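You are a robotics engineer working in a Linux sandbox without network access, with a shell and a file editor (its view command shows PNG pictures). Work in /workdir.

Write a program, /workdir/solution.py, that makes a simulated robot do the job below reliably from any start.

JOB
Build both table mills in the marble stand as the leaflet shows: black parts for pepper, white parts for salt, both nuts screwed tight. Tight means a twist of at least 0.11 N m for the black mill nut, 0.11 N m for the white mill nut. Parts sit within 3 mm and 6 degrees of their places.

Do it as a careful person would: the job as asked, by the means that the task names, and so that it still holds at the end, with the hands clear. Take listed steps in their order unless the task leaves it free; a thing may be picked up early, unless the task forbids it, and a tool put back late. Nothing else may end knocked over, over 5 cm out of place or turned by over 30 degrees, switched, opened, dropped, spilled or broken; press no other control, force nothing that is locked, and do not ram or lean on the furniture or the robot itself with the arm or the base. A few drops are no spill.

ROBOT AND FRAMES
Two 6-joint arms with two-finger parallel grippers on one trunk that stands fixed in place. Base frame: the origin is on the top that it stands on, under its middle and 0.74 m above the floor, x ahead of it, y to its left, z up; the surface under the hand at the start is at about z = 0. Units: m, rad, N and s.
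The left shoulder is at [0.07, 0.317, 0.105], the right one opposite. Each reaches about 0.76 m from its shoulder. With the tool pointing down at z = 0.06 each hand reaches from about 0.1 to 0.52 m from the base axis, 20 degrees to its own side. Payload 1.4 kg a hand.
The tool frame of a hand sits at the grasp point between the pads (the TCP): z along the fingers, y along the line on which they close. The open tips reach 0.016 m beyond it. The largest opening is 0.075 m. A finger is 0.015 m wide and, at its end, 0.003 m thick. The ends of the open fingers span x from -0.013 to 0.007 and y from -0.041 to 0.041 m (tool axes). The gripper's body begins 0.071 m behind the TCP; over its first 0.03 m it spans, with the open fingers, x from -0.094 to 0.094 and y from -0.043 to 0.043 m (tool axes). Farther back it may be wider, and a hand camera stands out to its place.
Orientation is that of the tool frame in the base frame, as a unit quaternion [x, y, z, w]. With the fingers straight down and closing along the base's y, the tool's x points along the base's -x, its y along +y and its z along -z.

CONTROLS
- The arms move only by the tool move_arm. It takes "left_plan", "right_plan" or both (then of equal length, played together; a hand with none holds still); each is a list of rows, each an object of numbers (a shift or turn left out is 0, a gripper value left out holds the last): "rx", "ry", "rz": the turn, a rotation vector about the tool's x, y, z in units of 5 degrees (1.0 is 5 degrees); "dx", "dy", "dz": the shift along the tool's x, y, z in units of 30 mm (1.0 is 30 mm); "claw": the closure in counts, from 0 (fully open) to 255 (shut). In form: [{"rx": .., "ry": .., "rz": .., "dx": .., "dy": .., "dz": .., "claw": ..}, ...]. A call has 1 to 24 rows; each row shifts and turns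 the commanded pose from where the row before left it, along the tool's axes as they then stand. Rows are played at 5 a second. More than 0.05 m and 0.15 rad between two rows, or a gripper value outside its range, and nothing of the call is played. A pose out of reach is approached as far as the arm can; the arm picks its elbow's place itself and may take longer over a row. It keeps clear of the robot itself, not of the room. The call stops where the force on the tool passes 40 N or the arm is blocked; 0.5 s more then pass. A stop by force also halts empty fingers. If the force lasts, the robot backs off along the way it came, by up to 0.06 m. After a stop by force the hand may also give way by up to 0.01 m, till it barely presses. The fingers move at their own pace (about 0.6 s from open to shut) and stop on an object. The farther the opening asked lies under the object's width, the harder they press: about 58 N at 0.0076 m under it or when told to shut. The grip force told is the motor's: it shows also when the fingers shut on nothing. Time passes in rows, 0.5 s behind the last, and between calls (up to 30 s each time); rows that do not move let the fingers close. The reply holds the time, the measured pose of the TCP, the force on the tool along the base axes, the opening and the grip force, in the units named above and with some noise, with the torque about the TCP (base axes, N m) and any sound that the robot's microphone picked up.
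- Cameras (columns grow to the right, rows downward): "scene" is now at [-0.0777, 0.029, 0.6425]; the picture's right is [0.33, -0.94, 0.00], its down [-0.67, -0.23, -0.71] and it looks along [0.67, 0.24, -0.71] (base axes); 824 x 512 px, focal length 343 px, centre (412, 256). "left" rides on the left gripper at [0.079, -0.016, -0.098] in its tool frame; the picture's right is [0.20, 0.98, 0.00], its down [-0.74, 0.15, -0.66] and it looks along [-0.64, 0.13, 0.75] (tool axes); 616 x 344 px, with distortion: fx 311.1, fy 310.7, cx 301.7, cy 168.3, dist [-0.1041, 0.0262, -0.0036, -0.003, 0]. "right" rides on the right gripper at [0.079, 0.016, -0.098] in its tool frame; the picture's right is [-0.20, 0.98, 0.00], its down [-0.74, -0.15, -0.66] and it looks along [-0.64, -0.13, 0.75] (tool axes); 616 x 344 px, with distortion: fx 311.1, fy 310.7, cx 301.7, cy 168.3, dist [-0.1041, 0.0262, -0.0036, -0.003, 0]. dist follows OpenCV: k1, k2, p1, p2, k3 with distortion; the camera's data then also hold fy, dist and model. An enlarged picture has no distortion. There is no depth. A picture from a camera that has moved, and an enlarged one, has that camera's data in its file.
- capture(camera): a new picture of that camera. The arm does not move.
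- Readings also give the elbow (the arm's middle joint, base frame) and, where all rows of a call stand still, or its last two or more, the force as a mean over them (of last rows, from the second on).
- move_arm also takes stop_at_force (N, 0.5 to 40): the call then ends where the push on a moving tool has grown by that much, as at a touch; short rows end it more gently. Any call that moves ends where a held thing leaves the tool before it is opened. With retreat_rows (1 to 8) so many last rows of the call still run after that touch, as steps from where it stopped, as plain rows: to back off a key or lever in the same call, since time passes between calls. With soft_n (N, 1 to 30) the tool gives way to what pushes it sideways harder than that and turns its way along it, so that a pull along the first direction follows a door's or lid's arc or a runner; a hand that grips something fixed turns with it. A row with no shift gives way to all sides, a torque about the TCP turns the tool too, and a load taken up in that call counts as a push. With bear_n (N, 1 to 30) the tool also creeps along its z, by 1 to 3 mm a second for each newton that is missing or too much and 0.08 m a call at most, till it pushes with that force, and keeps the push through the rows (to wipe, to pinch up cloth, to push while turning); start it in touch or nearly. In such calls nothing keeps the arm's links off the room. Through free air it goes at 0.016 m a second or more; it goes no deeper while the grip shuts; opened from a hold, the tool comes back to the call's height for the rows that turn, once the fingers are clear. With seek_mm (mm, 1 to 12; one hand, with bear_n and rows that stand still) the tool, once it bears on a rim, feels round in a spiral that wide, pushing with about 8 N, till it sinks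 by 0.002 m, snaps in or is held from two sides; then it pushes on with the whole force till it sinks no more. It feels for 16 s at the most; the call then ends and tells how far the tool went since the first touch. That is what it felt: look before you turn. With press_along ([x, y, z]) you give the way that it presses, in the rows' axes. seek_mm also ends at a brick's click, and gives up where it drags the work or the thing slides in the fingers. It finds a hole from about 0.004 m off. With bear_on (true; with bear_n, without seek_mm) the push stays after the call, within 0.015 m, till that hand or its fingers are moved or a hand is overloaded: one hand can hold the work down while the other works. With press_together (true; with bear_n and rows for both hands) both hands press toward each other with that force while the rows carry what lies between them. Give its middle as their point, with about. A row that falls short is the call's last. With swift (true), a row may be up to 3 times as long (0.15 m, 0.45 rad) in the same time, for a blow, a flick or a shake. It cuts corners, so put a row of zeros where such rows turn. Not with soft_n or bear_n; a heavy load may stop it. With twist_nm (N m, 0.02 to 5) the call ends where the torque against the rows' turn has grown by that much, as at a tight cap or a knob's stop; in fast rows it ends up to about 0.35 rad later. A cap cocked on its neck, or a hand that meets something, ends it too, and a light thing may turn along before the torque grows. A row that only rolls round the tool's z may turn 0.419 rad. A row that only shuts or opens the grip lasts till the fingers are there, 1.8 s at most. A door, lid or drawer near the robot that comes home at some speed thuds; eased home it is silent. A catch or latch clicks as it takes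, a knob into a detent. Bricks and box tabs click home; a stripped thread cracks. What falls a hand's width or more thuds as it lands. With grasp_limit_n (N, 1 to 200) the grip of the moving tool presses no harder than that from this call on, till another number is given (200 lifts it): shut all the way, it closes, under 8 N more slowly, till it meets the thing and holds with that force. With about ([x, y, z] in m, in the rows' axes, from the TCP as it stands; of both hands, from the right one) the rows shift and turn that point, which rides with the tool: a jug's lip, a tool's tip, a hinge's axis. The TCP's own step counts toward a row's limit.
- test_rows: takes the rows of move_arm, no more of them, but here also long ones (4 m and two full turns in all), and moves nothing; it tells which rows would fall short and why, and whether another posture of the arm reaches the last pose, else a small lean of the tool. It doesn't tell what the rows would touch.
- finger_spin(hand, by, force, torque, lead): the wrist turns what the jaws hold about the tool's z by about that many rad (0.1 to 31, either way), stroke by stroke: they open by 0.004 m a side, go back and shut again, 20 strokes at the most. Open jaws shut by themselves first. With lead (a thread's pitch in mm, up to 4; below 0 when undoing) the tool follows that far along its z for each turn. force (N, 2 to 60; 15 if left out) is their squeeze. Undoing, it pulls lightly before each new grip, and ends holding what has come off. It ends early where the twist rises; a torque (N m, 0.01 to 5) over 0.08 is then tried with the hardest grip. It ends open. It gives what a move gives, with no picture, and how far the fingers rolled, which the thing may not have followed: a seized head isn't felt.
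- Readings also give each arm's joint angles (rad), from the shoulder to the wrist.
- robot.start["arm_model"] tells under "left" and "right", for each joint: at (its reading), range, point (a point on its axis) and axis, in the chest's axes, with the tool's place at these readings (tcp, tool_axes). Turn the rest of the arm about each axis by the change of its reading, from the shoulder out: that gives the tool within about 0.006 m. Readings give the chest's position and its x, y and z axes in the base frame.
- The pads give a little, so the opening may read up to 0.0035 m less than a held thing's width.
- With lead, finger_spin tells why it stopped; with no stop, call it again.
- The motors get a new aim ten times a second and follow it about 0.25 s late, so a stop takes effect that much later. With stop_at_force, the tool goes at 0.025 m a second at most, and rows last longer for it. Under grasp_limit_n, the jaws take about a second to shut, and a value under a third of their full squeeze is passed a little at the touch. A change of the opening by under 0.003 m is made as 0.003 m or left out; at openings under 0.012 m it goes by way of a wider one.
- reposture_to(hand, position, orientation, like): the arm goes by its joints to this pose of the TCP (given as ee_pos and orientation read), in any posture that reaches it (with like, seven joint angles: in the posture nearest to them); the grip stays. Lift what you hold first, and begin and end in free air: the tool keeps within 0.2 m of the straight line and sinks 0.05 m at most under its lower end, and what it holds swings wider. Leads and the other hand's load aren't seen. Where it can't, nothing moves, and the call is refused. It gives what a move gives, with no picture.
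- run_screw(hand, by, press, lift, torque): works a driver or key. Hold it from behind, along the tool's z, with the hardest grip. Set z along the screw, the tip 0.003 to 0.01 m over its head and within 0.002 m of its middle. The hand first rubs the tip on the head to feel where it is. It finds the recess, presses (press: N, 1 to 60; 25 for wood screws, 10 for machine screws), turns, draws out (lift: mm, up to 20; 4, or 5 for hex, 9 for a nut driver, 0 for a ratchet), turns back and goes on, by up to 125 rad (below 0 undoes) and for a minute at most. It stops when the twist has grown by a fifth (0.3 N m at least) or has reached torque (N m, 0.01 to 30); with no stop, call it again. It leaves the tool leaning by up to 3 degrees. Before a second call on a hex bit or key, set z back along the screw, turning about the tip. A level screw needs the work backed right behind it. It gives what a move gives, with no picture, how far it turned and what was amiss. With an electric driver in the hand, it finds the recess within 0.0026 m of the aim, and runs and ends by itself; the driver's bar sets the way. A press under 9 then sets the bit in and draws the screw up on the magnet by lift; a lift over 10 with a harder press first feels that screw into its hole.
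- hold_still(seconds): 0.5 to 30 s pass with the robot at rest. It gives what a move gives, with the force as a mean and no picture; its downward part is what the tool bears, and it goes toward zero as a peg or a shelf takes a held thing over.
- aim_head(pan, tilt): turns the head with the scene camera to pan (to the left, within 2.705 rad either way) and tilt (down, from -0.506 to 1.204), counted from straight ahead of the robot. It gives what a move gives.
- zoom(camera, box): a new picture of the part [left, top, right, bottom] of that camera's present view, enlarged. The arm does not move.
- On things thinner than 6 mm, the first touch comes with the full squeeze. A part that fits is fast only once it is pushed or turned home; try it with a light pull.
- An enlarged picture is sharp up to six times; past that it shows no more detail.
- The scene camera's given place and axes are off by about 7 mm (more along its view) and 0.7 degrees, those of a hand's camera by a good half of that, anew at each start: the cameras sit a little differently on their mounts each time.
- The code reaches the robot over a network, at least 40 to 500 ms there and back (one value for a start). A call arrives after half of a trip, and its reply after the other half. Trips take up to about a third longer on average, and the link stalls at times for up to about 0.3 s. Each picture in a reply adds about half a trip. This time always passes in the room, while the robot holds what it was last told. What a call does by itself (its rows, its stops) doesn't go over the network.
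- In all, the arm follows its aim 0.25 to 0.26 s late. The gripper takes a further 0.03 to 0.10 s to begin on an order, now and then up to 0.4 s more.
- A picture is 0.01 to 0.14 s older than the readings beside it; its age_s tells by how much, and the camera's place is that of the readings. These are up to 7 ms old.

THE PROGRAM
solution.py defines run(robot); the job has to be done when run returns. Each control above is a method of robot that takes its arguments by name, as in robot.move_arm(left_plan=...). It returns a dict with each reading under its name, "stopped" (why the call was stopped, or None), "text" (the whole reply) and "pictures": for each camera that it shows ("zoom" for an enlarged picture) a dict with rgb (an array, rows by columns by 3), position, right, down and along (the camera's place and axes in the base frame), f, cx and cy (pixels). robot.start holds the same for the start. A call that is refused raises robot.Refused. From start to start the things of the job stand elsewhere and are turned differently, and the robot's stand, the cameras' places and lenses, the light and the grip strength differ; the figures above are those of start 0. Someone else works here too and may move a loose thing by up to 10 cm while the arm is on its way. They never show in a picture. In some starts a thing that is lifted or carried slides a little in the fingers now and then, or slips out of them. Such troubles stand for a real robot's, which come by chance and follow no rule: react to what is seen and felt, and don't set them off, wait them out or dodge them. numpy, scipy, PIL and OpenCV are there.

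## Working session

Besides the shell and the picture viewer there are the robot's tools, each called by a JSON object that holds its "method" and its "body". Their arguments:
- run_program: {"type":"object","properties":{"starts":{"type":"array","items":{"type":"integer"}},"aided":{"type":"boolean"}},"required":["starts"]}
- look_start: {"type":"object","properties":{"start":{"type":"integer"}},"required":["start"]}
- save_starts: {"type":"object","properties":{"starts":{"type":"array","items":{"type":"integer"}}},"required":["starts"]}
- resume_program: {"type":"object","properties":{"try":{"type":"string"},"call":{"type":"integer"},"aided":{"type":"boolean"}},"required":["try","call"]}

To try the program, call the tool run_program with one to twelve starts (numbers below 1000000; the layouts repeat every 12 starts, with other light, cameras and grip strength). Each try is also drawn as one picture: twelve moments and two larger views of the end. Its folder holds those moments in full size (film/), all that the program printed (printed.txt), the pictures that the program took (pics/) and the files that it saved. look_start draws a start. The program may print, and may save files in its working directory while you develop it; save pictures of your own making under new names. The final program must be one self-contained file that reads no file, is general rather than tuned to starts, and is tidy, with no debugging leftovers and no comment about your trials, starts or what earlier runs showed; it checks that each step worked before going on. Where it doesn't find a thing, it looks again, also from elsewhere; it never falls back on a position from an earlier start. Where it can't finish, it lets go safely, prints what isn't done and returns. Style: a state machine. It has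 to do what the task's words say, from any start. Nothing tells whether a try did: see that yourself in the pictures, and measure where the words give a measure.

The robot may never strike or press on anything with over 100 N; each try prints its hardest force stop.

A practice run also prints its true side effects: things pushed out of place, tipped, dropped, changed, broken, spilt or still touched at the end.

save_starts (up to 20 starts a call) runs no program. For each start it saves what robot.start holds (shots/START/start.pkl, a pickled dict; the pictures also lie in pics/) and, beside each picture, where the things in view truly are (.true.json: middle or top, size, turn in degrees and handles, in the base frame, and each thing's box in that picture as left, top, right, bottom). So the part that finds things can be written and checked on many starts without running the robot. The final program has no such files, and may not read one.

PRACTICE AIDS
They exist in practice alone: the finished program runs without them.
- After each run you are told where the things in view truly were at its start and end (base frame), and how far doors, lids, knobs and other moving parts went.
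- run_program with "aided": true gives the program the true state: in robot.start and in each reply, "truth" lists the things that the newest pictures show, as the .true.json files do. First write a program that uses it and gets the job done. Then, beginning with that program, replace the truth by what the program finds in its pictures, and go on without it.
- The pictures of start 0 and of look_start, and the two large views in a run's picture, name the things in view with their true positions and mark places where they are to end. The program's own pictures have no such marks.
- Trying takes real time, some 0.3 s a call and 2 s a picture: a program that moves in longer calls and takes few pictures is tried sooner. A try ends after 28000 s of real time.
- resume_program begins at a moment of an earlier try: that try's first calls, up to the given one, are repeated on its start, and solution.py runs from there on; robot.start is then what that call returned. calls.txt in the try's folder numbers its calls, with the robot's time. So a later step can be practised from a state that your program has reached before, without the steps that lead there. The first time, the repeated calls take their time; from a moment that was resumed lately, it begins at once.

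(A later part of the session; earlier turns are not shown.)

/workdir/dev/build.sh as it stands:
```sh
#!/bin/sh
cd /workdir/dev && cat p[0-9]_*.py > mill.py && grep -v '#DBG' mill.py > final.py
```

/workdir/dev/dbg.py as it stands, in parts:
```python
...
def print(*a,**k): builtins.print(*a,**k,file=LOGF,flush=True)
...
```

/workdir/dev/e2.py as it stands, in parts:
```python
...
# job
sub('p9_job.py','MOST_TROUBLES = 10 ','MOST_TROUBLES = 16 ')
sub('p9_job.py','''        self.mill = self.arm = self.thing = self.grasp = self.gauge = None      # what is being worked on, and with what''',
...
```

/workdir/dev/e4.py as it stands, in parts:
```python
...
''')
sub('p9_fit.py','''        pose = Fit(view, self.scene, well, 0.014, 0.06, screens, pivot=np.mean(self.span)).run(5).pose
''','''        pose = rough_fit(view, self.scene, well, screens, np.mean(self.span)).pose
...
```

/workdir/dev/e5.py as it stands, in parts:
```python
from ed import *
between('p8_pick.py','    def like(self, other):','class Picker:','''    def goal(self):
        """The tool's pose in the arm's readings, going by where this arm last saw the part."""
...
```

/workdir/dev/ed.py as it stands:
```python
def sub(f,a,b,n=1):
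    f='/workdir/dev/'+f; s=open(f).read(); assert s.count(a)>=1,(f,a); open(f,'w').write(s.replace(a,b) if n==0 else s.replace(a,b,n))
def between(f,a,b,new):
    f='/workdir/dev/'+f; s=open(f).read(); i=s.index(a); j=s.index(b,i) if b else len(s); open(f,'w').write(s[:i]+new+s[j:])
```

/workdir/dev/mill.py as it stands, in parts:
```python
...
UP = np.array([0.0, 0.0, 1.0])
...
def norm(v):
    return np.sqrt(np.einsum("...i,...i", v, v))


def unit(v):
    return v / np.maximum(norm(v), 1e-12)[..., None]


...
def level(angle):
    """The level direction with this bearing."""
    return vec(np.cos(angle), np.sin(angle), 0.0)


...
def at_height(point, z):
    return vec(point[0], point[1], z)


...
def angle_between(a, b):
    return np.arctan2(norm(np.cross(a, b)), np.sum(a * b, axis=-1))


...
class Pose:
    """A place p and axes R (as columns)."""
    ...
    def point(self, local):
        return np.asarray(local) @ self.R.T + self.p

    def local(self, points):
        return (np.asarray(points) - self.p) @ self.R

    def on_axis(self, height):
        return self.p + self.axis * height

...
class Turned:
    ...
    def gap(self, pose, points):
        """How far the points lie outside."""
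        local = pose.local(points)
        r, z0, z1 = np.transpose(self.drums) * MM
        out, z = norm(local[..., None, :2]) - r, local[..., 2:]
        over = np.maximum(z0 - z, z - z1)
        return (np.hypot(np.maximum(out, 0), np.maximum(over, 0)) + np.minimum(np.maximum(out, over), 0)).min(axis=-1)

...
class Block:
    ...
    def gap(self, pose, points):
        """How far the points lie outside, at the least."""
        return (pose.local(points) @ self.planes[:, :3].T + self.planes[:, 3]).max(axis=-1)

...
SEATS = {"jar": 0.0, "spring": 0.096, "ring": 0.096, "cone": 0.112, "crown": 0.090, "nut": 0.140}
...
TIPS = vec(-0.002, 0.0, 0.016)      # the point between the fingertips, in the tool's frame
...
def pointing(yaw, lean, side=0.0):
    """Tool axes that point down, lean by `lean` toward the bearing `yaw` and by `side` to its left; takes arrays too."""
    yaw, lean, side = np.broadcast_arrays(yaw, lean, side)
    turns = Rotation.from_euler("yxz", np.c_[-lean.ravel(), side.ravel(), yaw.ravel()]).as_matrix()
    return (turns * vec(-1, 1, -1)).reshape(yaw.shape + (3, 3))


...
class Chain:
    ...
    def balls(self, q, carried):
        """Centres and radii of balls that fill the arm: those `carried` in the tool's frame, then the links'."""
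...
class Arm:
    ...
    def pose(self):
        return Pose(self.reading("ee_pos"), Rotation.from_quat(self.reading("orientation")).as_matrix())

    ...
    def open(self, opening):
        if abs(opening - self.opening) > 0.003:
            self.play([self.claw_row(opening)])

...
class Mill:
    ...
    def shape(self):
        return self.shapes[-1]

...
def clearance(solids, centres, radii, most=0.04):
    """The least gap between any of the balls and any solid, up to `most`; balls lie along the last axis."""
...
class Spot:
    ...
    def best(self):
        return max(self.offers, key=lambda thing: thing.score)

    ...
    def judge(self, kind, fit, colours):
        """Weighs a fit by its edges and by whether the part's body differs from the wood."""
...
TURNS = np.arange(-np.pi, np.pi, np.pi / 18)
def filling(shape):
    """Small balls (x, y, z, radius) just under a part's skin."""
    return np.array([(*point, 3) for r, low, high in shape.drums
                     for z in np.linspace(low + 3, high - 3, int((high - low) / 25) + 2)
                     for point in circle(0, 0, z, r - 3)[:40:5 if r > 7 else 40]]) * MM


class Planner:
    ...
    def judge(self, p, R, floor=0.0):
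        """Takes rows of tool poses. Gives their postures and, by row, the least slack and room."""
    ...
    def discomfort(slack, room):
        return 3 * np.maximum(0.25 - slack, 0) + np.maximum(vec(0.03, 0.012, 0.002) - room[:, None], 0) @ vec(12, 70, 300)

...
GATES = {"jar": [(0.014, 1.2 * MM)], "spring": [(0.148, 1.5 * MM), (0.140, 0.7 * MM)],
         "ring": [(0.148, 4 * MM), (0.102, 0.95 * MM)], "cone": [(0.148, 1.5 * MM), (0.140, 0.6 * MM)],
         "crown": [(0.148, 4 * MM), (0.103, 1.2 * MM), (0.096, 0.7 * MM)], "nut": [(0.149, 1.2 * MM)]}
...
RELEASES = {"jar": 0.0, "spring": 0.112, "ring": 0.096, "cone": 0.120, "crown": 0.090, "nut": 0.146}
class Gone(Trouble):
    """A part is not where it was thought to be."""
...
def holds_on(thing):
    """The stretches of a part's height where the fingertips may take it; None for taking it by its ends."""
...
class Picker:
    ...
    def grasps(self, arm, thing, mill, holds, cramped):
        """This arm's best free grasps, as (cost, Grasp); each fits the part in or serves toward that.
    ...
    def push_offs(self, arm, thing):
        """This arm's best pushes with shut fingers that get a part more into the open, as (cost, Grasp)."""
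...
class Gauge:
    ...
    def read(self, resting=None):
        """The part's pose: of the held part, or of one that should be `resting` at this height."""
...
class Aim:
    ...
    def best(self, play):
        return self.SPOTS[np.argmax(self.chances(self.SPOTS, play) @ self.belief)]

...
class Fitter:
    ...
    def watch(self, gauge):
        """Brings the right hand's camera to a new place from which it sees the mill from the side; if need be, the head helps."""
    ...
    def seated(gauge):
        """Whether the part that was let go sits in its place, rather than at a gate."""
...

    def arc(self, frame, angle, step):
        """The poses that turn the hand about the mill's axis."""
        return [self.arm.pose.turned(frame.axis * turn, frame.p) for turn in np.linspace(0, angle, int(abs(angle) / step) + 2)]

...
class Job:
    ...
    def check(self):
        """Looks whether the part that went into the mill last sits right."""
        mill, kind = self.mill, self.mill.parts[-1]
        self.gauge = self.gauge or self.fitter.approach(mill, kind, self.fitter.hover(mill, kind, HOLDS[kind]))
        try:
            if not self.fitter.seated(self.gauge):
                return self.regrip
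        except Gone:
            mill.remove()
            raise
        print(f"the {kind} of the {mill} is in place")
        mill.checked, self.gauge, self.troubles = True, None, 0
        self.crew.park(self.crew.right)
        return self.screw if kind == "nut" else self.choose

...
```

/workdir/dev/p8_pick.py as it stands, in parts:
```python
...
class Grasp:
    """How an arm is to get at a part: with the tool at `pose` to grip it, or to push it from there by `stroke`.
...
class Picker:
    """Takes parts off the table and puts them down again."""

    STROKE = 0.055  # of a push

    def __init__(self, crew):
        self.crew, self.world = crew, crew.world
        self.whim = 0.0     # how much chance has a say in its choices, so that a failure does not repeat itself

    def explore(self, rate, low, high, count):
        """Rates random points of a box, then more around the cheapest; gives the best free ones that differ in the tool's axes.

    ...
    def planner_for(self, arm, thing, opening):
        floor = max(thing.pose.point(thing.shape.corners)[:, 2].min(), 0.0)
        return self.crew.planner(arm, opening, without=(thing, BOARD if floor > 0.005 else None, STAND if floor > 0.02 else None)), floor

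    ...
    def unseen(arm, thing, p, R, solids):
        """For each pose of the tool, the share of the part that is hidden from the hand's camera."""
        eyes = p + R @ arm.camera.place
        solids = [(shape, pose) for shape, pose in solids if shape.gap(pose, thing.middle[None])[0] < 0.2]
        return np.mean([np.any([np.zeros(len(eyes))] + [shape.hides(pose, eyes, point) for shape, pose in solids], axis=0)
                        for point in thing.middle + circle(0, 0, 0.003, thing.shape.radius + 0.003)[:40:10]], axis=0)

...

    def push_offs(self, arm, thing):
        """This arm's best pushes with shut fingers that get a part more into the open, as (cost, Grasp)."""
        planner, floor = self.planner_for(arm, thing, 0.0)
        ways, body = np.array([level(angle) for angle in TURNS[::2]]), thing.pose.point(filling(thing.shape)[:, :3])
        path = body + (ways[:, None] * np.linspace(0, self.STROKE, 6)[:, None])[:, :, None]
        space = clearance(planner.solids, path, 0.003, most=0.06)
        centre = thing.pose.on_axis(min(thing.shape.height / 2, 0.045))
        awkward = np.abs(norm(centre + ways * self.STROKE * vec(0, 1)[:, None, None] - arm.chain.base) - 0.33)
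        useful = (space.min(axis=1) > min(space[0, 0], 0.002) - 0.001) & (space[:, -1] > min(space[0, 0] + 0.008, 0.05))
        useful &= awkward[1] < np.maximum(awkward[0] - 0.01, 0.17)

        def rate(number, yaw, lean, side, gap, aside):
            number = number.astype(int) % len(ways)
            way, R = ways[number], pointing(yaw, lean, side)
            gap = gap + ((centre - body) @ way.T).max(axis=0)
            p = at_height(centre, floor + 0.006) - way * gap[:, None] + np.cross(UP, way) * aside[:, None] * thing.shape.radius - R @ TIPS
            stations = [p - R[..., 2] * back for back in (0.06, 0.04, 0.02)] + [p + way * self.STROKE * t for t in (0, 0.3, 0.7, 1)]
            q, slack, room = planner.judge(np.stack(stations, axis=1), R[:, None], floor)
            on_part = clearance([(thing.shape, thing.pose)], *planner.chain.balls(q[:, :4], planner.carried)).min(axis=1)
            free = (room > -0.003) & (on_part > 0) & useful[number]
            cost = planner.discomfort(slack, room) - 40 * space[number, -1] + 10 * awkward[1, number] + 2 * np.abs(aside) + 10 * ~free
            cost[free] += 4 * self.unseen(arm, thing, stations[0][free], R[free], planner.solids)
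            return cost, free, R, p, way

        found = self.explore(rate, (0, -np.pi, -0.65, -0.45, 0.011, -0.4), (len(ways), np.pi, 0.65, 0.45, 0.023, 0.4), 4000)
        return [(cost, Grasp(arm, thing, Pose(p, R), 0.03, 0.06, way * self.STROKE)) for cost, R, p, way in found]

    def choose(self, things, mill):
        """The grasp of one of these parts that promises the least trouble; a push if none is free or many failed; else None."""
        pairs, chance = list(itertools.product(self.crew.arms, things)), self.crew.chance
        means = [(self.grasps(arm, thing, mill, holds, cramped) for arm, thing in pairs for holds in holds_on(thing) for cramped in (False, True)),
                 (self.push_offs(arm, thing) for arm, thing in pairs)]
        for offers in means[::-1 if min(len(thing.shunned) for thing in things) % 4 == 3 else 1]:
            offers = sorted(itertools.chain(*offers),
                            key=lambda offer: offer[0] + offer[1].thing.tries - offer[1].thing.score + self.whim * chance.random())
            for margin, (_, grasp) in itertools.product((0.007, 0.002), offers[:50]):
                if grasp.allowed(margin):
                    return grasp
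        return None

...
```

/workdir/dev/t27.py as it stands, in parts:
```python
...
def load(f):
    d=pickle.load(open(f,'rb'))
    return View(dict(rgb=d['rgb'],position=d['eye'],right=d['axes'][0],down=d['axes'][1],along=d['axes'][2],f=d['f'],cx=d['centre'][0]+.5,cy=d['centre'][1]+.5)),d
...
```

```bash
cd /workdir/dev; cat p2_vision.py
```

```text
# ---------------------------------------------------------------------------------- pictures

class View:
    """An undistorted picture with its camera."""

    BINS = 8
    CHANNELS = np.float32([[0.33, 0.34, 0.33], [0.7, 0.0, -0.7], [-0.4, 0.8, -0.4]])

    def __init__(self, picture):
        self.rgb = np.asarray(picture["rgb"], np.float32)
        self.size = vec(self.rgb.shape[1], self.rgb.shape[0])
        self.eye = np.array(picture["position"], float)
        self.axes = np.array([picture[k] for k in ("right", "down", "along")], float)
        self.f = float(picture["f"])
        self.centre = vec(picture["cx"], picture["cy"]) - 0.5
        self._cache = {}

    def forget(self):
        """Frees the memory of the maps that were worked out."""
        self._cache.clear()

    def project(self, points):
        c = (np.asarray(points) - self.eye) @ self.axes.T
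        return self.centre + self.f * c[..., :2] / np.maximum(c[..., 2:], 1e-3)

    def depth(self, points):
        return (np.asarray(points) - self.eye) @ self.axes[2]

    def ray(self, pixels):
        xy = (np.asarray(pixels) - self.centre) / self.f
        return xy @ self.axes[:2] + self.axes[2]

    def on_plane(self, pixels, z=0.0):
        ray = self.ray(pixels)
        return self.eye + ray * (z - self.eye[2]) / np.minimum(ray[..., 2:], -1e-3)

    def holds(self, pixels, border=3):
        return np.all((pixels > border) & (pixels < self.size - 1 - border), axis=-1)

    @staticmethod
    def sample(image, pixels):
        """The image's values at pixels of any array shape."""
        flat = np.asarray(pixels, np.float32).reshape(-1, 2)
        grid = np.zeros((len(flat) // 1024 + 1, 1024, 2), np.float32)
        grid.reshape(-1, 2)[:len(flat)] = flat
        values = cv2.remap(image, grid, None, cv2.INTER_LINEAR, borderMode=cv2.BORDER_REPLICATE)
        return values.reshape((-1,) + image.shape[2:])[:len(flat)].reshape(pixels.shape[:-1] + image.shape[2:])

    def slopes(self, blur):
        """Slopes of brightness and colour along columns and rows, in units of the picture's grain."""
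        if ("slopes", blur) not in self._cache:
            smooth = cv2.GaussianBlur(cv2.transform(self.rgb, self.CHANNELS), (0, 0), blur)
            gx, gy = (cv2.Sobel(smooth, cv2.CV_32F, *order, ksize=1, scale=0.5) for order in ((1, 0), (0, 1)))
            grain = np.percentile(np.abs(gx[::7, ::7]), 40, axis=(0, 1)) * 1.9
            scale = np.diag(1 / np.maximum(grain, 0.3 / blur))
            self._cache["slopes", blur] = cv2.transform(gx, scale), cv2.transform(gy, scale)
        return self._cache["slopes", blur]

    @staticmethod
    def edge_worth(across, along):
        """0 to 1: how surely slopes across and along a line mean an edge on that line."""
        strength = np.maximum(norm(across) - 0.8 * norm(along), 0.0)
        return strength ** 2 / (strength ** 2 + 9.0)

    def edge_maps(self):
        """For each direction of the normal, a half-size map of the edges' worth."""
        if "maps" not in self._cache:
            gx, gy = (g[::2, ::2].copy() for g in self.slopes(1.6))
            angles = np.float32(np.arange(self.BINS) * np.pi / self.BINS)
            worth = [self.edge_worth(gx * c + gy * s, gy * c - gx * s).astype(np.float32)
                     for c, s in zip(np.cos(angles), np.sin(angles))]
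            self._cache["maps"] = [cv2.GaussianBlur(w, (0, 0), 0.7) for w in worth]
        return self._cache["maps"]

    def detail(self):
        """A map, from 0 to 3, of fine detail; seen from near, the wood has none."""
        if "detail" not in self._cache:
            fine, coarse = (cv2.GaussianBlur(self.rgb.mean(axis=2), (0, 0), blur) for blur in (0.9, 2.0))
            self._cache["detail"] = np.clip(np.abs(fine - coarse) / (np.percentile(np.abs(fine - coarse), 60) + 1e-3) - 3, 0, 3)
        return self._cache["detail"]

    def edge_profiles(self, pixels, normals, offsets, blur):
        """The worth of an edge at each offset along each normal."""
        tangents = normals[:, ::-1] * (-1, 1)
        spots = (pixels[:, None, None] + normals[:, None, None] * offsets[None, :, None, None]
                 + tangents[:, None, None] * vec(-2.5, 0.0, 2.5)[None, None, :, None])
        gx, gy = (self.sample(g, spots).mean(axis=2) for g in self.slopes(blur))
        nx, ny = normals[:, :1, None], normals[:, 1:, None]
        across, along = gx * nx + gy * ny, gy * nx - gx * ny
        return self.edge_worth(across, along), norm(across)


# ---------------------------------------------------------------------------------- shapes

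def circle(x, y, z, radius):
    return [(x + radius * np.cos(t), y + radius * np.sin(t), z) for t in np.linspace(0, 2 * np.pi, 41)]


class Turned:
    """A solid of revolution about its z. Its outlines are lists of (radius, height) in mm.

    `walls` give a silhouette, `rims` show as circles; each ends with a weight, below 0 where no edge should be. `section` is a
    list of polygons of the solid, for what it hides. `drums` (radius, bottom, top) enclose it.
    The band `face` (bottom, top, radius) shows its colour.
    """

    CELL = 0.25 * MM

    def __init__(self, section, walls, rims, drums=None, face=None, reversible=False):
        self.section, self.walls, self.rims, self.reversible = section, walls, rims, reversible
        self.radius, self.height = np.vstack(section).max(axis=0) * MM
        self.drums = drums or [(self.radius / MM, 0, self.height / MM)]
        self.face = vec(*face) * MM if face else vec(0.3 * self.height, 0.97 * self.height, 0.85 * self.radius)
        self.hulls = np.array([circle(0, 0, z0, r)[::2] + circle(0, 0, z1, r)[::2] for r, z0, z1 in self.drums]) * MM
        self.corners = self.hulls.reshape(-1, 3)
        solid = np.zeros((int(self.height / self.CELL) + 4, int(self.radius / self.CELL) + 4), np.uint8)
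        for polygon in section:
            cv2.fillPoly(solid, [np.round(np.array(polygon) * MM / self.CELL + (0, 1)).astype(np.int32)], 1)
        self.solid = cv2.erode(solid, np.ones((5, 5), np.uint8)) > 0

    def topped(self, other, lift):
        """This solid with another one on its axis, `lift` higher."""
        dz = lift / MM
        return Turned(self.section + [[(r, z + dz) for r, z in polygon] for polygon in other.section],
                      self.walls + [(r0, z0 + dz, r1, z1 + dz, w) for r0, z0, r1, z1, w in other.walls],
                      self.rims + [(r, z + dz, w) for r, z, w in other.rims],
                      self.drums + [(r, z0 + dz, z1 + dz) for r, z0, z1 in other.drums])

    def width_at(self, height):
        return 2 * MM * min(self.drums, key=lambda drum: max(drum[1] - height / MM, height / MM - drum[2]))[0]

    def gap(self, pose, points):
        """How far the points lie outside."""
        local = pose.local(points)
        r, z0, z1 = np.transpose(self.drums) * MM
        out, z = norm(local[..., None, :2]) - r, local[..., 2:]
        over = np.maximum(z0 - z, z - z1)
        return (np.hypot(np.maximum(out, 0), np.maximum(over, 0)) + np.minimum(np.maximum(out, over), 0)).min(axis=-1)

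    def hides(self, pose, points, eye):
        """Which of the points this solid hides from the eye."""
        start = pose.local(points)
        ray = unit(pose.local(eye) - start)
        flat = np.maximum(norm(ray[:, :2]), 1e-3)
        nearest = -np.sum(start[:, :2] * ray[:, :2], axis=1) / flat ** 2
        inside = np.sqrt(np.maximum(self.radius ** 2 - norm(start[:, :2] + ray[:, :2] * nearest[:, None]) ** 2, 0)) / flat
        ends = np.sort((vec(0, self.height) - start[:, 2:]) / (ray[:, 2:] + 1e-9), axis=1)
        enters = np.maximum(np.maximum(nearest - inside, ends[:, 0]), 0)
        leaves = np.minimum(np.minimum(nearest + inside, ends[:, 1]), norm(pose.local(eye) - start))
        steps = np.linspace(enters, np.maximum(leaves, enters), 64, axis=1)
        x, y, z = (start[:, k, None] + ray[:, k, None] * steps for k in range(3))
        column = np.minimum(np.sqrt(x * x + y * y) / self.CELL, self.solid.shape[1] - 1)
        row = np.clip(z / self.CELL + 1.5, 0, self.solid.shape[0] - 1)
        return self.solid[row.astype(int), column.astype(int)].any(axis=1)

    def edges(self, pose, eye, spacing):
        """Points on the edges that the eye sees, with their directions and weights."""
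        seen_from = pose.local(eye)
        distance, facing = np.hypot(*seen_from[:2]) + 1e-9, bearing(seen_from)
        lines = []
        for r, z, weight in self.rims:
            t = np.linspace(0, 2 * np.pi, max(12, int(2 * np.pi * r * MM / spacing)), endpoint=False)
            c, s = np.cos(t), np.sin(t)
            lines.append((np.c_[r * c, r * s, z + 0 * t] * MM, np.c_[-s, c, 0 * t], weight))
        for r0, z0, r1, z1, weight in self.walls:
            cosine = (r0 * MM + (r1 - r0) / (z1 - z0) * (seen_from[2] - z0 * MM)) / distance
            if abs(cosine) < 1:
                count = max(2, int(abs(z1 - z0) * MM / spacing))
                t = (np.arange(count)[:, None] + 0.5) / count
                for side in (-1, 1):
                    out = level(facing + side * np.arccos(cosine))
                    a, b = (out * r0 + UP * z0) * MM, (out * r1 + UP * z1) * MM
                    lines.append((a + (b - a) * t, unit(b - a) + 0 * t, weight))
        return visible_edges(self, pose, eye, lines)


def drum(radius, height):
    return Turned([[(0, 0), (radius, 0), (radius, height), (0, height)]], [], [])


def visible_edges(shape, pose, eye, lines):
    points = pose.point(np.vstack([line[0] for line in lines]))
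    tangents = np.vstack([line[1] for line in lines]) @ pose.R.T
    weights = np.concatenate([np.full(len(line[0]), line[2]) for line in lines])
    shown = ~shape.hides(pose, points, eye)
    return points[shown], tangents[shown], weights[shown]


class Block:
    """A convex solid, given by its corners, with `lines` (corners, weight) that show as edges; all in mm."""

    def __init__(self, corners, lines=()):
        self.corners = np.array(corners, float) * MM
        self.hulls = self.corners[None]
        self.lines = [(np.array(line, float) * MM, weight) for line, weight in lines]
        self.planes = np.unique(ConvexHull(self.corners).equations.round(6), axis=0)
        self.radius, self.height = norm(self.corners[:, :2]).max(), self.corners[:, 2].max()

    @staticmethod
    def slab(length, width, height, lines=()):
        ring = [(x * length / 2, y * width / 2) for x, y in ((-1, -1), (1, -1), (1, 1), (-1, 1), (-1, -1))]
        top, foot = ([(x, y, z) for x, y in ring] for z in (height, 0))
        return Block(top + foot, [(top, 1.0), (foot, 0.3), *lines])

    def gap(self, pose, points):
        """How far the points lie outside, at the least."""
        return (pose.local(points) @ self.planes[:, :3].T + self.planes[:, 3]).max(axis=-1)

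    def hides(self, pose, points, eye):
        start = pose.local(points)
        outside = start @ self.planes[:, :3].T + self.planes[:, 3] + 0.2 * MM
        closing = (pose.local(eye) - start) @ self.planes[:, :3].T
        crossing = -outside / np.where(np.abs(closing) < 1e-12, 1e-12, closing)
        enters = np.where(closing < 0, crossing, 0.0).max(axis=1)
        leaves = np.where(closing >= 0, crossing, 1.0).min(axis=1)
        return enters < leaves

    def edges(self, pose, eye, spacing):
        lines = []
        for corners, weight in self.lines:
            for a, b in zip(corners, corners[1:]):
                count = max(1, int(norm(b - a) / spacing))
                t = (np.arange(count)[:, None] + 0.5) / count
                lines.append((a + (b - a) * t, unit(b - a) + 0 * t, weight))
        return visible_edges(self, pose, eye, lines)


class Balls:
    """A solid made of balls."""

    AROUND = unit(np.array([way for way in itertools.product((-1.0, 0.0, 1.0), repeat=3) if any(way)]))

    def __init__(self, centres, radii):
        self.centres, self.radii = centres, radii
        self.hulls = centres[:, None] + radii[:, None, None] * self.AROUND
        self.corners = self.hulls.reshape(-1, 3)

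    def gap(self, pose, points):
        return (cdist(pose.local(points), self.centres) - self.radii).min(axis=1)

    @staticmethod
    def cover(centres, radii, points, eye):
        ray, toward = eye - points, centres - points[:, None]
        share = np.clip(np.sum(toward * ray[:, None], axis=-1) / np.sum(ray * ray, axis=-1)[:, None], 0, 1)
        return (norm(toward - share[..., None] * ray[:, None]) < radii).any(axis=1)

    def hides(self, pose, points, eye):
        return self.cover(self.centres, self.radii, pose.local(points), pose.local(eye))


class Group:
    """Several (shape, pose) pairs as one rigid shape, for fitting; it counts as having the first one's size."""

    def __init__(self, members):
        self.members, self.radius, self.height = members, members[0][0].radius, members[0][0].height
        self.corners = np.vstack([pose.point(shape.corners) for shape, pose in members])

    def edges(self, pose, eye, spacing):
        members, found = [(shape, pose * place) for shape, place in self.members], []
        for shape, place in members:
            edges = shape.edges(place, eye, spacing)
            for other, where in members:
                if where is not place and other.height > 0.02:
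                    shown = ~other.hides(where, edges[0], eye)
                    edges = [values[shown] for values in edges]
            found.append(edges)
        return [np.concatenate(values) for values in zip(*found)]


def fingertips(opening):
    """The outlines of both fingertips as the hand's own camera sees them, in the tool's frame."""
    back = [(6, 2.9, 15.5), (6.6, 3.8, 9.6), (7.2, 4.5, 2.6), (8, 5.1, -5.4), (8, 8.4, -17.4)]
    pad = [(5.4, 0.15, 15), (-4.5, 0.15, 15), (-13.3, 0.15, 4.6), (-26, 0.15, -11.4)]
    lines = [([(x, side * (opening / MM / 2 + y), z) for x, y, z in line], 1.0)
             for side in (-1, 1) for line in (back, pad)]
    return Block(PALM.corners / MM, lines)


def finger(side):
    """One finger as two blocks, in the tool's frame but with its pad on y = 0; the first has its outlines."""
    end = [(-36, -18, 7), (-13.3, 4.6, 4.5), (-5.3, 15.8, 3), (5.8, 15.8, 3), (7.2, 2.6, 4.5), (8.2, -18, 8.5)]
    root = [(8.5, -18, 9), (-38, -18, 7), (9, -45, 30), (-95, -50, 20), (9, -70, 30), (-95, -70, 20)]
    faces = [[[(x, side * thickness * outer, z) for x, z, thickness in piece] for outer in (0, 1)] for piece in (end, root)]
    return [Block(faces[0][0] + faces[0][1], [(face, 1.0) for face in faces[0]]), Block(faces[1][0] + faces[1][1])]


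FINGERS = {side: finger(side) for side in (-1, 1)}
PALM = Block(list(itertools.product((-95, 12), (-45, 45), (-85, -60))))


def finger_pair(near, opening):
    """The outlines of both fingers' ends, in the tool's frame, as they look from the side `near`."""
    lines = [(line / MM + (0, side * opening / MM / 2, 0), weight) for side in (near, -near) for line, weight in FINGERS[side][0].lines]
    return Block(np.vstack([line for line, _ in lines[:2]]), lines[:3])


# The inner ends of the plates that the arms stand on, in the base frame.
PLATES = Block([(x, y, z) for x in (24, 96) for y in (-300, 300) for z in (0, 2)],
               [([(x, side * y, 2) for x, y in ((24, 265), (24, 205), (29, 200), (91, 200), (96, 205), (96, 250))], 1.0)
                for side in (-1, 1)]
               + [(circle(x, y, 2, 3)[::5], 1.0) for x in (40, 80) for y in (-250, -210, 210, 250)])
# The stand's wells lie along its x; its labels lie toward -y.
WELLS = [vec(x, 0.008, 0.012) for x in (-0.055, 0.055)]
LABELS = [vec(x, -0.037, 0.026) for x in (-0.055, 0.055)]
STAND = Block.slab(210, 100, 26, [(circle(x, 8, 26, 29.3), 1.5) for x in (-55, 55)])
PEGS = [vec(x, 0.0, 0.009) for x in (-0.081, -0.027, 0.027, 0.081)]
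BOARD = Block.slab(210, 44, 9)
PEG = Block.slab(5, 5, 11)
SHAPES = {
    "jar": Turned(
        [[(0, 0), (25, 0), (28, 4), (25.7, 88), (25.5, 90), (20.8, 90), (20.8, 100), (19.8, 102), (17.7, 102),
          (17.5, 96), (3, 96), (3, 146.5), (1.8, 148), (0, 148)]],
        [(27.6, 6, 25.4, 84, 0.3), (20.8, 91, 20.7, 100, 1), (3, 97, 3, 139, 1), (2.75, 140, 2.75, 146.3, 2)],
        [(25.5, 90, 1), (25.6, 87.8, 0.4), (19.8, 102, 0.7), (17.7, 102, 0.7), (20.8, 90, 0.3), (17.5, 96, 0.3),
         (27, 1, 0.3), (1.9, 148, 1)],
        [(28, 0, 90), (21, 90, 102), (3, 102, 148)], (90, 102, 19.5)),
    "spring": Turned(
        [[(4.8, 0), (6.3, 0), (6.3, 16), (4.8, 16)]],
        [(6.2, 1, 6.2, 15, 1)],
        [(6.15, 0.5, 1), (6.15, 15.5, 1), (4.72, 15.8, 0.7), (4.72, 0.2, 0.7)], reversible=True),
    "ring": Turned(
        [[(13, 0), (16.3, 0), (17, 23), (16.3, 24), (13, 24)]],
        [(16.75, 1, 16.9, 23, 1)],
        [(16.6, 0.4, 1), (16.9, 23.4, 1), (13, 24, 1), (13, 0, 1)], reversible=True),
    "cone": Turned(
        [[(3.6, 0), (8.2, 0), (11.7, 10), (11.7, 19), (9, 20), (3.6, 20)]],
        [(8.65, 0.5, 11.8, 10, 1), (11.8, 10, 11.8, 18.5, 1)],
        [(8.35, 0, 1), (11.8, 10, 0.3), (11.75, 19, 0.7), (3.65, 20, 1.5), (3.65, 0, 1.5)]),
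    "crown": Turned(
        [[(22, 0), (25.7, 0), (27, 48), (25.6, 50), (3.7, 50), (3.7, 44), (22, 44)]],
        [(25.7, 1, 27, 47, 1)],
        [(25.5, 0.3, 0.5), (25.7, 50, 1), (26.9, 48, 0.3), (3.7, 50, 3), (22, 0, 0.5)], face=(46, 50, 18)),
    "nut": Turned(
        [[(0, 12), (3.2, 12), (3.2, 0), (12.3, 0), (13, 1), (13, 14.5), (11, 17), (0, 17)]],
        [(13.05, 1, 13.05, 14.5, 1)],
        [(12.6, 0.4, 1), (13.05, 14.5, 0.3), (11.05, 17, 1), (3.2, 0, 1.5)]),
}
JAR_BODY = drum(28, 90).topped(drum(21, 12), 0.09)
# Seen from the side, any coil of a spring might pass for its end: the end has no edges below it.
SPRING_END = Turned(SHAPES["spring"].section, [(6.2, 0.3, 6.2, 15, 1)],
                    [(6.15, 0.1, 1), (6.15, 1.5, 1), (6.15, 15.5, 1), (4.72, 15.8, 0.7), (6.15, -1.7, -0.4), (6.15, -3.3, -0.4)])
SEATS = {"jar": 0.0, "spring": 0.096, "ring": 0.096, "cone": 0.112, "crown": 0.090, "nut": 0.140}


# ---------------------------------------------------------------------------------- fitting

class Fit:
    """Lays a shape's edges onto those of a picture, starting from a guessed pose.

    `spread` (m) and `tilt` (rad) tell how far off the guess may be: each is one size, one for each
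    base axis, or an ellipsoid. `screens` are (shape, pose) pairs that may stand in front. `span`
    limits the edges that count to these heights of the shape. It tilts about its middle, or about
    the height `pivot`.
    """

    def __init__(self, view, shape, guess, spread, tilt=0.05, screens=(), span=None, pivot=None):
        self.view, self.shape, self.guess, self.span = view, shape, guess, span
        outline = shape.edges(guess, view.eye, shape.radius / 3)[0]
        outline = np.vstack([outline, guess.point(shape.corners[::3] * (1.05, 1.05, 1.0))])
        self.screens = [(solid, place) for solid, place in screens if solid.hides(place, outline, view.eye).any()]
        height = np.mean(span) if span else max(shape.height, 0) / 2
        self.pivot_height = height if pivot is None else pivot
        self.pivot, middle = guess.on_axis(self.pivot_height), guess.on_axis(height)
        self.pose, self.score, self.share, self.whole_weight = guess, 0.0, 0.0, 1.0
        self.scale = view.f / max(view.depth(middle), 0.02)
        self.spacing = np.clip(shape.radius * self.scale / 14, 2, 6) / self.scale
        spread, tilt = (size if np.ndim(size) == 2 else np.eye(3) * size for size in (spread, tilt))
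        self.prior = np.linalg.inv(block_diag(spread @ spread, tilt @ tilt))
        sight = unit(middle - view.eye)
        self.deeper = sight / np.sqrt(sight @ self.prior[:3, :3] @ sight)
        to_pixels = self.scale * (view.axes[:2] - np.outer((view.project(middle) - view.centre) / view.f, view.axes[2]))
        self.scatter = to_pixels @ spread @ spread @ to_pixels.T

    def edges(self, pose):
        points, tangents, weights = self.shape.edges(pose, self.view.eye, self.spacing)
        keep = np.ones(len(points), bool)
        if self.span:
            heights = pose.local(points)[:, 2]
            keep &= (heights >= self.span[0]) & (heights <= self.span[1])
        self.whole_weight = weights[keep].clip(0).sum()
        for shape, place in self.screens:
            keep &= ~shape.hides(place, points, self.view.eye)
        return points[keep], tangents[keep], weights[keep]

    def in_picture(self, points, tangents):
        pixels = self.view.project(points)
        run = unit(self.view.project(points + tangents * 1e-4) - pixels)
        return pixels, run[:, ::-1] * (1, -1)

    def starts(self, guess, count):
        """The likeliest shifts of a guess across the line of sight."""
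        points, tangents, weights = self.edges(guess)
        reach = int(np.clip(1.25 * np.sqrt(self.scatter.diagonal().max()), 2, 130))
        pixels, normals = self.in_picture(points, tangents)
        bins = np.round(bearing(normals) / np.pi * View.BINS).astype(int) % View.BINS
        maps = [np.pad(m, 2 * reach + 1, constant_values=0.12) for m in self.view.edge_maps()]
        total = np.zeros((2 * reach + 1,) * 2, np.float32)
        near = self.view.holds(pixels, -2 * reach + 2)
        for (x, y), k, weight in zip(np.round(pixels[near] / 2).astype(int) + reach + 1, bins[near], weights[near]):
            total += np.float32(weight) * maps[k][y:y + 2 * reach + 1, x:x + 2 * reach + 1]
        shifts = 2.0 * np.stack(np.meshgrid(*[np.arange(-reach, reach + 1)] * 2), axis=-1)
        total = total / max(weights[near].clip(0).sum(), 1e-6) - 0.006 * np.sum(shifts @ np.linalg.inv(self.scatter) * shifts, axis=-1)
        rows, columns = np.nonzero(total == ndimage.maximum_filter(total, 5))
        best = np.argsort(-total[rows, columns])[:count]
        return [guess.shifted(shifts[rows[i], columns[i]] @ self.view.axes[:2] / self.scale) for i in best]

    def error(self, pose):
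        return np.r_[pose.on_axis(self.pivot_height) - self.pivot, rotvec_of(pose.R @ self.guess.R.T)]

    def refine(self, pose, slacks=(5, 4, 3, 2.2, 1.6, 1.2, 1.0, 1.0)):
        """Draws the edges, round by round, to the picture's edges within a shrinking slack (px)."""
        for round_number, slack in enumerate(slacks):
            if round_number % 3 == 0:
                points, tangents, weights = self.edges(pose)
                local, runs = pose.local(points), tangents @ pose.R
            points = pose.point(local)
            pixels, normals = self.in_picture(points, runs @ pose.R.T)
            offsets = np.linspace(-2.5, 2.5, 21) * slack
            worth, strength = self.view.edge_profiles(pixels, normals, offsets, 1.6 if slack > 2 else 1.1)
            crest = (strength / (ndimage.maximum_filter1d(strength, int(8 / slack) * 2 + 1, axis=1) + 1e-6)) ** 6
            belief = worth * crest * np.exp(-0.5 * (offsets / slack) ** 2)
            mass = belief.sum(axis=1) + 1e-9
            misses = belief @ offsets / mass
            trust = belief.max(axis=1)
            trust = weights.clip(0) * self.view.holds(pixels) * trust / (trust + 0.15) / (6 * (slack ** 2 + 0.5))
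            pivot = pose.on_axis(self.pivot_height)
            pull = (self.view.f * normals @ self.view.axes[:2]
                    - np.sum(normals * (pixels - self.view.centre), axis=1)[:, None] * self.view.axes[2])
            pull /= self.view.depth(points)[:, None]
            J = np.c_[pull, np.cross(points - pivot, pull)]
            step = np.linalg.solve(J.T @ (J * trust[:, None]) + self.prior,
                                   1.3 * J.T @ (trust * misses) - self.prior @ self.error(pose))
            pose = pose.turned(step[3:], pivot).shifted(step[:3])
        return pose

    def rate(self, pose):
        """The share of the edges that the picture bears out, and the share that is in view."""
        points, tangents, weights = self.edges(pose)
        pixels, normals = self.in_picture(points, tangents)
        shown = self.view.holds(pixels)
        weight = weights[shown].clip(0).sum()
        if np.sum(weights[shown] > 0) < 8:
            return 0.0, 0.0
        worth, strength = self.view.edge_profiles(pixels, normals, np.arange(-4.0, 5.0), 1.1)
        worth = worth[:, 3:6].max(axis=1) * (strength[:, 3:6].max(axis=1) / (strength.max(axis=1) + 1e-6)) ** 2
        return max(worth[shown] @ weights[shown] / weight, 0.0), weight / self.whole_weight

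    @property
    def evidence(self):
        """The score, raised for a shape that explains much: for choosing among shapes."""
        return self.score * min(1.0, 0.4 + self.share) + 0.06 * np.log(self.score * self.share * self.whole_weight * self.spacing / 0.1 + 1e-3)

    def detail(self):
        """The picture's fine detail, pixel by pixel, inside the shape's outline."""
        inside = np.zeros(self.view.rgb.shape[:2], np.uint8)
        outline = cv2.convexHull(np.round(self.view.project(self.pose.point(self.shape.corners))).astype(np.int32))
        cv2.polylines(cv2.fillConvexPoly(inside, outline, 1), [outline], True, 1, 5)
        return np.r_[self.view.detail()[inside > 0], 0.0]

    def skin(self):
        """Points of the shape's upper part that the picture shows."""
        low, high, radius = self.shape.face
        points = self.pose.point([p for z in np.linspace(low, high, 5) for p in circle(0, 0, z, radius)[::2]])
        for shape, place in self.screens:
            points = points[~shape.hides(place, points, self.view.eye)]
        return points if len(points) else self.pose.p[None]

    def paleness(self):
        """How bright the shape is in blue, against what lies around it."""
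        around = self.pose.on_axis(self.shape.height / 4) + circle(0, 0, 0, self.shape.radius + 0.025)
        own, other = (self.view.sample(self.view.rgb, self.view.project(points))[:, 2] for points in (self.skin(), around))
        return np.percentile(own, 70) / (np.percentile(other, 60) + 1)

    def run(self, tries=3):
        """Searches and refines; with no tries, only refines the guess."""
        points = self.edges(self.guess)[0]
        if len(points) < 8:
            return self
        growth = np.ptp(self.view.project(points + self.deeper) - self.view.project(points), axis=0).max()
        guesses = [self.guess.shifted(k * self.deeper) for k in ((0, -1.3, 1.3) if growth > 8 else (0,))]
        best = -np.inf
        for start in [start for guess in guesses for start in self.starts(guess, tries)] or [self.guess]:
            pose = self.refine(start)
            score, share = self.rate(pose)
            error = self.error(pose)
            merit = score * share ** 0.3 - 0.004 * error @ self.prior @ error
            if merit > best:
                best, self.pose, self.score, self.share = merit, pose, score, share
        return self



def rough_fit(view, shape, guess, screens, height=0.0):
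    """Fits a large shape, around this height of it, for a camera that errs most in where it points."""
    middle = guess.on_axis(height)
    sight, fits = middle - view.eye, []
    spread = lopsided(sight, 0.008, 0.006 + 0.04 * norm(sight))
    for roll in (0.0, -0.045, 0.045):
        if not any(fit.score > 0.7 for fit in fits):
            fits.append(Fit(view, shape, guess.turned(unit(sight) * roll, middle), spread, 0.05, screens, pivot=height).run(4))
    return max(fits, key=lambda fit: fit.score)
```

```bash
cd /workdir/dev; mkdir -p bak9; cp p[0-9]_*.py dbg.py bak9/; cat > /tmp/e.py <<'E'
from ed import *
between('p9_fit.py','    @staticmethod\n    def seated(gauge):','    def arc(self','''    def seated(self, gauge, witnesses):
        """Whether a part sits in its place, rather than at a gate. At least this many cameras have to see it."""
        low = SEATS[gauge.kind]
        high, places = RELEASES["nut"] if gauge.kind == "nut" else low, {}
        for attempt in range(3):
            if attempt:
                self.watch(gauge)
            for height in [high] + [gate for gate, _ in GATES[gauge.kind] if gate > high + 0.005]:
                with contextlib.suppress(Gone):
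                    if max(places, default=0.0) < 1.2 and gauge.read(resting=height) and len(gauge.scores) >= witnesses:
                        places[sum(gauge.scores) + 0.1 * (height == high)] = gauge.place
            if places:
                place = gauge.place = places[max(places)]
                return low - 0.007 < place.p[2] < high + 0.003 and norm(place.p[:2]) < 0.004 and angle_between(place.axis, UP) < 0.1
        raise Gone(f"the {gauge.kind} is not seen on the {gauge.mill}")

''')
sub('p9_job.py','''        """Looks whether the part that went into the mill last sits right."""
        mill, kind = self.mill, self.mill.parts[-1]
''','''        """Looks whether the part that went into the mill last sits right; after a mishap, two cameras have to say so."""
        mill, kind, witnesses = self.mill, self.mill.parts[-1], 1 if self.gauge else 2
''')
sub('p9_job.py','self.fitter.seated(self.gauge)','self.fitter.seated(self.gauge, witnesses)')
E
PYTHONPATH=. python /tmp/e.py; sh build.sh
cat > t42.py <<'E'
import pickle,numpy as np,mill,time,sys
from mill import *
np.set_printoptions(precision=3,suppress=True,linewidth=170)
for f,kind in (('036_start57/snap/874','crown'),('036_start57/snap/913','crown'),('036_start49/snap/525','jar'),('036_start49/snap/698','jar')):
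    j=pickle.load(open(f'/workdir/runs/{f}.pkl','rb')); w=j.world
    t=[t for t in w.loose if t.kind==kind][-1]; print(f,t,t.middle,t.pose.axis,'board',w.board and w.board.p,'near',[(str(o),o.middle) for o in w.loose if o is not t and norm(o.middle-t.middle)<.16],[(s.corners.min(0),s.corners.max(0)) for s,p in w.clutter if s.gap(p,t.middle)<.1])
    for arm in j.crew.arms:
      for holds in holds_on(t):
        for cr in (False,True):
            t0=time.time(); G=j.picker.grasps(arm,t,w.mills[0],holds,cr)
            if G: print('  ',arm.name,holds,cr,len(G),round(time.time()-t0,1),[(round(float(c),2),round(float(np.arcsin(-g.pose.R[2,0])),2),round(float(np.arcsin(g.pose.R[2,1])),2),round(float(t.pose.local(g.pose.point(TIPS))[2]),3)) for c,g in G[:3]])
      t0=time.time(); G=j.picker.push_offs(arm,t); print('   push',arm.name,len(G),round(time.time()-t0,1),[(round(float(c),2),g.stroke,round(float(np.arcsin(-g.pose.R[2,0])),2),round(float(np.arcsin(g.pose.R[2,1])),2)) for c,g in G[:3]])
E
python t42.py
```

```text
036_start57/snap/874 steel crown [0.138 0.33  0.027] [-0.998 -0.058  0.   ] board [ 0.183  0.288 -0.002] near [('white nut', array([0.116, 0.21 , 0.008]))] []
   left (np.float64(0.025), np.float64(0.025)) True 1 0.4 [(10.13, -0.21, -0.5, 0.028)]
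   push left 0 1.4 []
   push right 0 0.4 []
036_start57/snap/913 steel crown [0.138 0.329 0.027] [ 0.997  0.074 -0.   ] board [ 0.183  0.288 -0.002] near [('white nut', array([0.116, 0.21 , 0.008]))] []
   left (np.float64(0.025), np.float64(0.025)) True 1 0.4 [(6.49, -0.22, -0.5, 0.022)]
   push left 0 1.2 []
   push right 0 0.3 []
036_start49/snap/525 white jar [0.133 0.285 0.036] [-0.069  0.997 -0.042] board [ 0.196  0.387 -0.   ] near [('black cone', array([0.237, 0.188, 0.01 ]))] []
   left (0.122, 0.138) True 7 0.5 [(4.08, -0.4, 0.29, 0.134), (4.38, -0.29, 0.37, 0.135), (4.85, -0.11, 0.47, 0.137)]
   push left 4 1.3 [(3.2, array([ 0.01 , -0.054,  0.   ]), -0.4, 0.16), (3.25, array([ 0.01 , -0.054,  0.   ]), -0.2, -0.44), (3.45, array([ 0.01 , -0.054,  0.   ]), -0.45, 0.19)]
   push right 0 0.5 []
036_start49/snap/698 white jar [0.127 0.277 0.039] [-0.155  0.939 -0.307] board [ 0.196  0.387 -0.   ] near [('black cone', array([0.237, 0.188, 0.01 ]))] []
   push left 22 1.2 [(4.27, array([0.028, 0.048, 0.   ]), -0.01, -0.38), (4.31, array([0.028, 0.048, 0.   ]), -0.01, 0.38), (4.32, array([0.028, 0.048, 0.   ]), 0.09, -0.35)]
   right (0.03, 0.078) True 2 0.3 [(11.92, 0.56, 0.5, 0.04), (12.18, 0.68, 0.5, 0.042)]
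   push right 0 0.5 []
```

```bash
cd /workdir/dev; cat > /tmp/e.py <<'E'
from ed import *
between('p8_pick.py','    def push_offs(self, arm, thing):','    def choose(self, things, mill):','''    def awkwardness(self, points):
        """How far these points lie from where a hand works best."""
        return np.min([np.abs(norm(points - arm.chain.base) - 0.33) for arm in self.crew.arms], axis=0)

    def push_offs(self, arm, thing):
        """This arm's best pushes with shut fingers that get a part more into the open, as (cost, Grasp)."""
        planner, floor = self.planner_for(arm, thing, 0.0)
        strokes = np.array([level(angle) * length for angle in TURNS for length in self.STROKES])
        body, centre = thing.pose.point(filling(thing.shape)[:, :3]), thing.pose.on_axis(min(thing.shape.height / 2, 0.045))
        space = clearance(planner.solids, body + (strokes[:, None] * np.linspace(0, 1, 10)[:, None])[:, :, None], 0.003, most=0.06)
        useful = (space.min(axis=1) > min(space[0, 0], 0.002) - 0.002) & (space[:, -1] > min(space[0, 0] + 0.008, 0.05))
        useful &= self.awkwardness(centre + strokes) < max(self.awkwardness(centre) - 0.01, 0.17)
        strokes, space = strokes[useful], space[useful, -1]
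        if not len(strokes):
            return []

        def rate(number, yaw, lean, side, gap, aside):
            number = np.minimum(number.astype(int), len(strokes) - 1)
            stroke, way, R = strokes[number], unit(strokes[number]), pointing(yaw, lean, side)
            gap = gap + ((centre - body) @ way.T).max(axis=0)
            tips = at_height(centre, floor + 0.006) - way * gap[:, None] + np.cross(UP, way) * aside[:, None] * thing.shape.radius
            p = tips - R @ TIPS
            stations = [p - R[..., 2] * back for back in (0.06, 0.04, 0.02)] + [p + stroke * t for t in np.linspace(0, 1, 6)]
            q, slack, room = planner.judge(np.stack(stations, axis=1), R[:, None], floor)
            on_part = clearance([(thing.shape, thing.pose)], *planner.chain.balls(q[:, :4], planner.carried)).min(axis=1)
            free = (room > -0.003) & (on_part > 0)
            cost = planner.discomfort(slack, room) + 10 * ~free + 2 * np.abs(aside) + np.abs(side)
            cost += 10 * self.awkwardness(centre + stroke) - 40 * space[number] + 15 * norm(stroke)
            cost[free] += 4 * self.unseen(arm, thing, stations[0][free], R[free], planner.solids)
            return cost, free, R, p, stroke

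        found = self.explore(rate, (0, -np.pi, -0.65, -0.95, 0.011, -0.4), (len(strokes), np.pi, 0.65, 0.95, 0.023, 0.4), 4000)
        return [(cost, Grasp(arm, thing, Pose(p, R), 0.03, 0.06, stroke)) for cost, R, p, stroke in found]

''')
sub('p8_pick.py','    STROKE = 0.055  # of a push','    STROKES = (0.055, 0.085, 0.12)      # of a push')
E
PYTHONPATH=. python /tmp/e.py; sh build.sh; python t42.py; python t35.py | grep -E "^0|push"
```

```text
036_start57/snap/874 steel crown [0.138 0.33  0.027] [-0.998 -0.058  0.   ] board [ 0.183  0.288 -0.002] near [('white nut', array([0.116, 0.21 , 0.008]))] []
   left (np.float64(0.025), np.float64(0.025)) True 1 0.4 [(10.13, -0.21, -0.5, 0.028)]
   push left 6 1.2 [(5.07, array([0.   , 0.055, 0.   ]), -0.33, -0.28), (5.18, array([0.   , 0.055, 0.   ]), -0.15, -0.41), (5.34, array([0.   , 0.055, 0.   ]), -0.28, -0.34)]
   push right 0 0.7 []
036_start57/snap/913 steel crown [0.138 0.329 0.027] [ 0.997  0.074 -0.   ] board [ 0.183  0.288 -0.002] near [('white nut', array([0.116, 0.21 , 0.008]))] []
   left (np.float64(0.025), np.float64(0.025)) True 1 0.4 [(6.49, -0.22, -0.5, 0.022)]
   push left 4 1.0 [(5.36, array([0.   , 0.085, 0.   ]), -0.27, -0.36), (6.48, array([-0.021,  0.118,  0.   ]), -0.24, -0.23), (6.65, array([0.   , 0.085, 0.   ]), -0.12, -0.33)]
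   push right 0 0.7 []
036_start49/snap/525 white jar [0.133 0.285 0.036] [-0.069  0.997 -0.042] board [ 0.196  0.387 -0.   ] near [('black cone', array([0.237, 0.188, 0.01 ]))] []
   left (0.122, 0.138) True 7 0.5 [(4.08, -0.4, 0.29, 0.134), (4.38, -0.29, 0.37, 0.135), (4.85, -0.11, 0.47, 0.137)]
   push left 12 1.0 [(4.41, array([ 0.01 , -0.054,  0.   ]), -0.42, 0.32), (4.42, array([ 0.015, -0.084,  0.   ]), 0.04, 0.57), (4.52, array([ 0.021, -0.118,  0.   ]), -0.02, 0.52)]
   push right 10 0.8 [(4.47, array([0.021, 0.118, 0.   ]), 0.42, 0.72), (4.73, array([0.021, 0.118, 0.   ]), 0.45, 0.7), (4.88, array([0.021, 0.118, 0.   ]), 0.41, 0.77)]
036_start49/snap/698 white jar [0.127 0.277 0.039] [-0.155  0.939 -0.307] board [ 0.196  0.387 -0.   ] near [('black cone', array([0.237, 0.188, 0.01 ]))] []
   push left 15 0.9 [(5.57, array([-0.  , -0.12,  0.  ]), -0.26, -0.34), (5.67, array([ 0.015, -0.084,  0.   ]), -0.14, 0.47), (5.71, array([0.029, 0.08 , 0.   ]), -0.23, 0.45)]
   right (0.03, 0.078) True 2 0.3 [(11.92, 0.56, 0.5, 0.04), (12.18, 0.68, 0.5, 0.042)]
   push right 24 0.9 [(5.05, array([0.029, 0.08 , 0.   ]), -0.08, 0.69), (5.1, array([0.029, 0.08 , 0.   ]), -0.07, 0.64), (5.14, array([0.029, 0.08 , 0.   ]), 0.36, 0.78)]
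027_start2/snap/1029 black nut [0.124 0.355 0.009] [0. 0. 1.]
   push 0 1.2 []
027_start0/snap/228 white jar [0.441 0.154 0.028] [0.609 0.793 0.   ]
   push 30 1.5 [(1.54, array([-0.104, -0.06 ,  0.   ])), (1.56, array([-0.104, -0.06 ,  0.   ])), (1.6, array([-0.104, -0.06 ,  0.   ]))]
027_start0/snap/40 black jar [ 0.526 -0.119  0.074] [0. 0. 1.]
   push 0 0.5 []
027_start0/snap/40 steel spring [0.492 0.375 0.008] [0. 0. 1.]
   push 30 1.1 [(-0.38, array([-0.019, -0.052,  0.   ])), (-0.37, array([-0.019, -0.052,  0.   ])), (-0.36, array([-0.019, -0.052,  0.   ]))]
```

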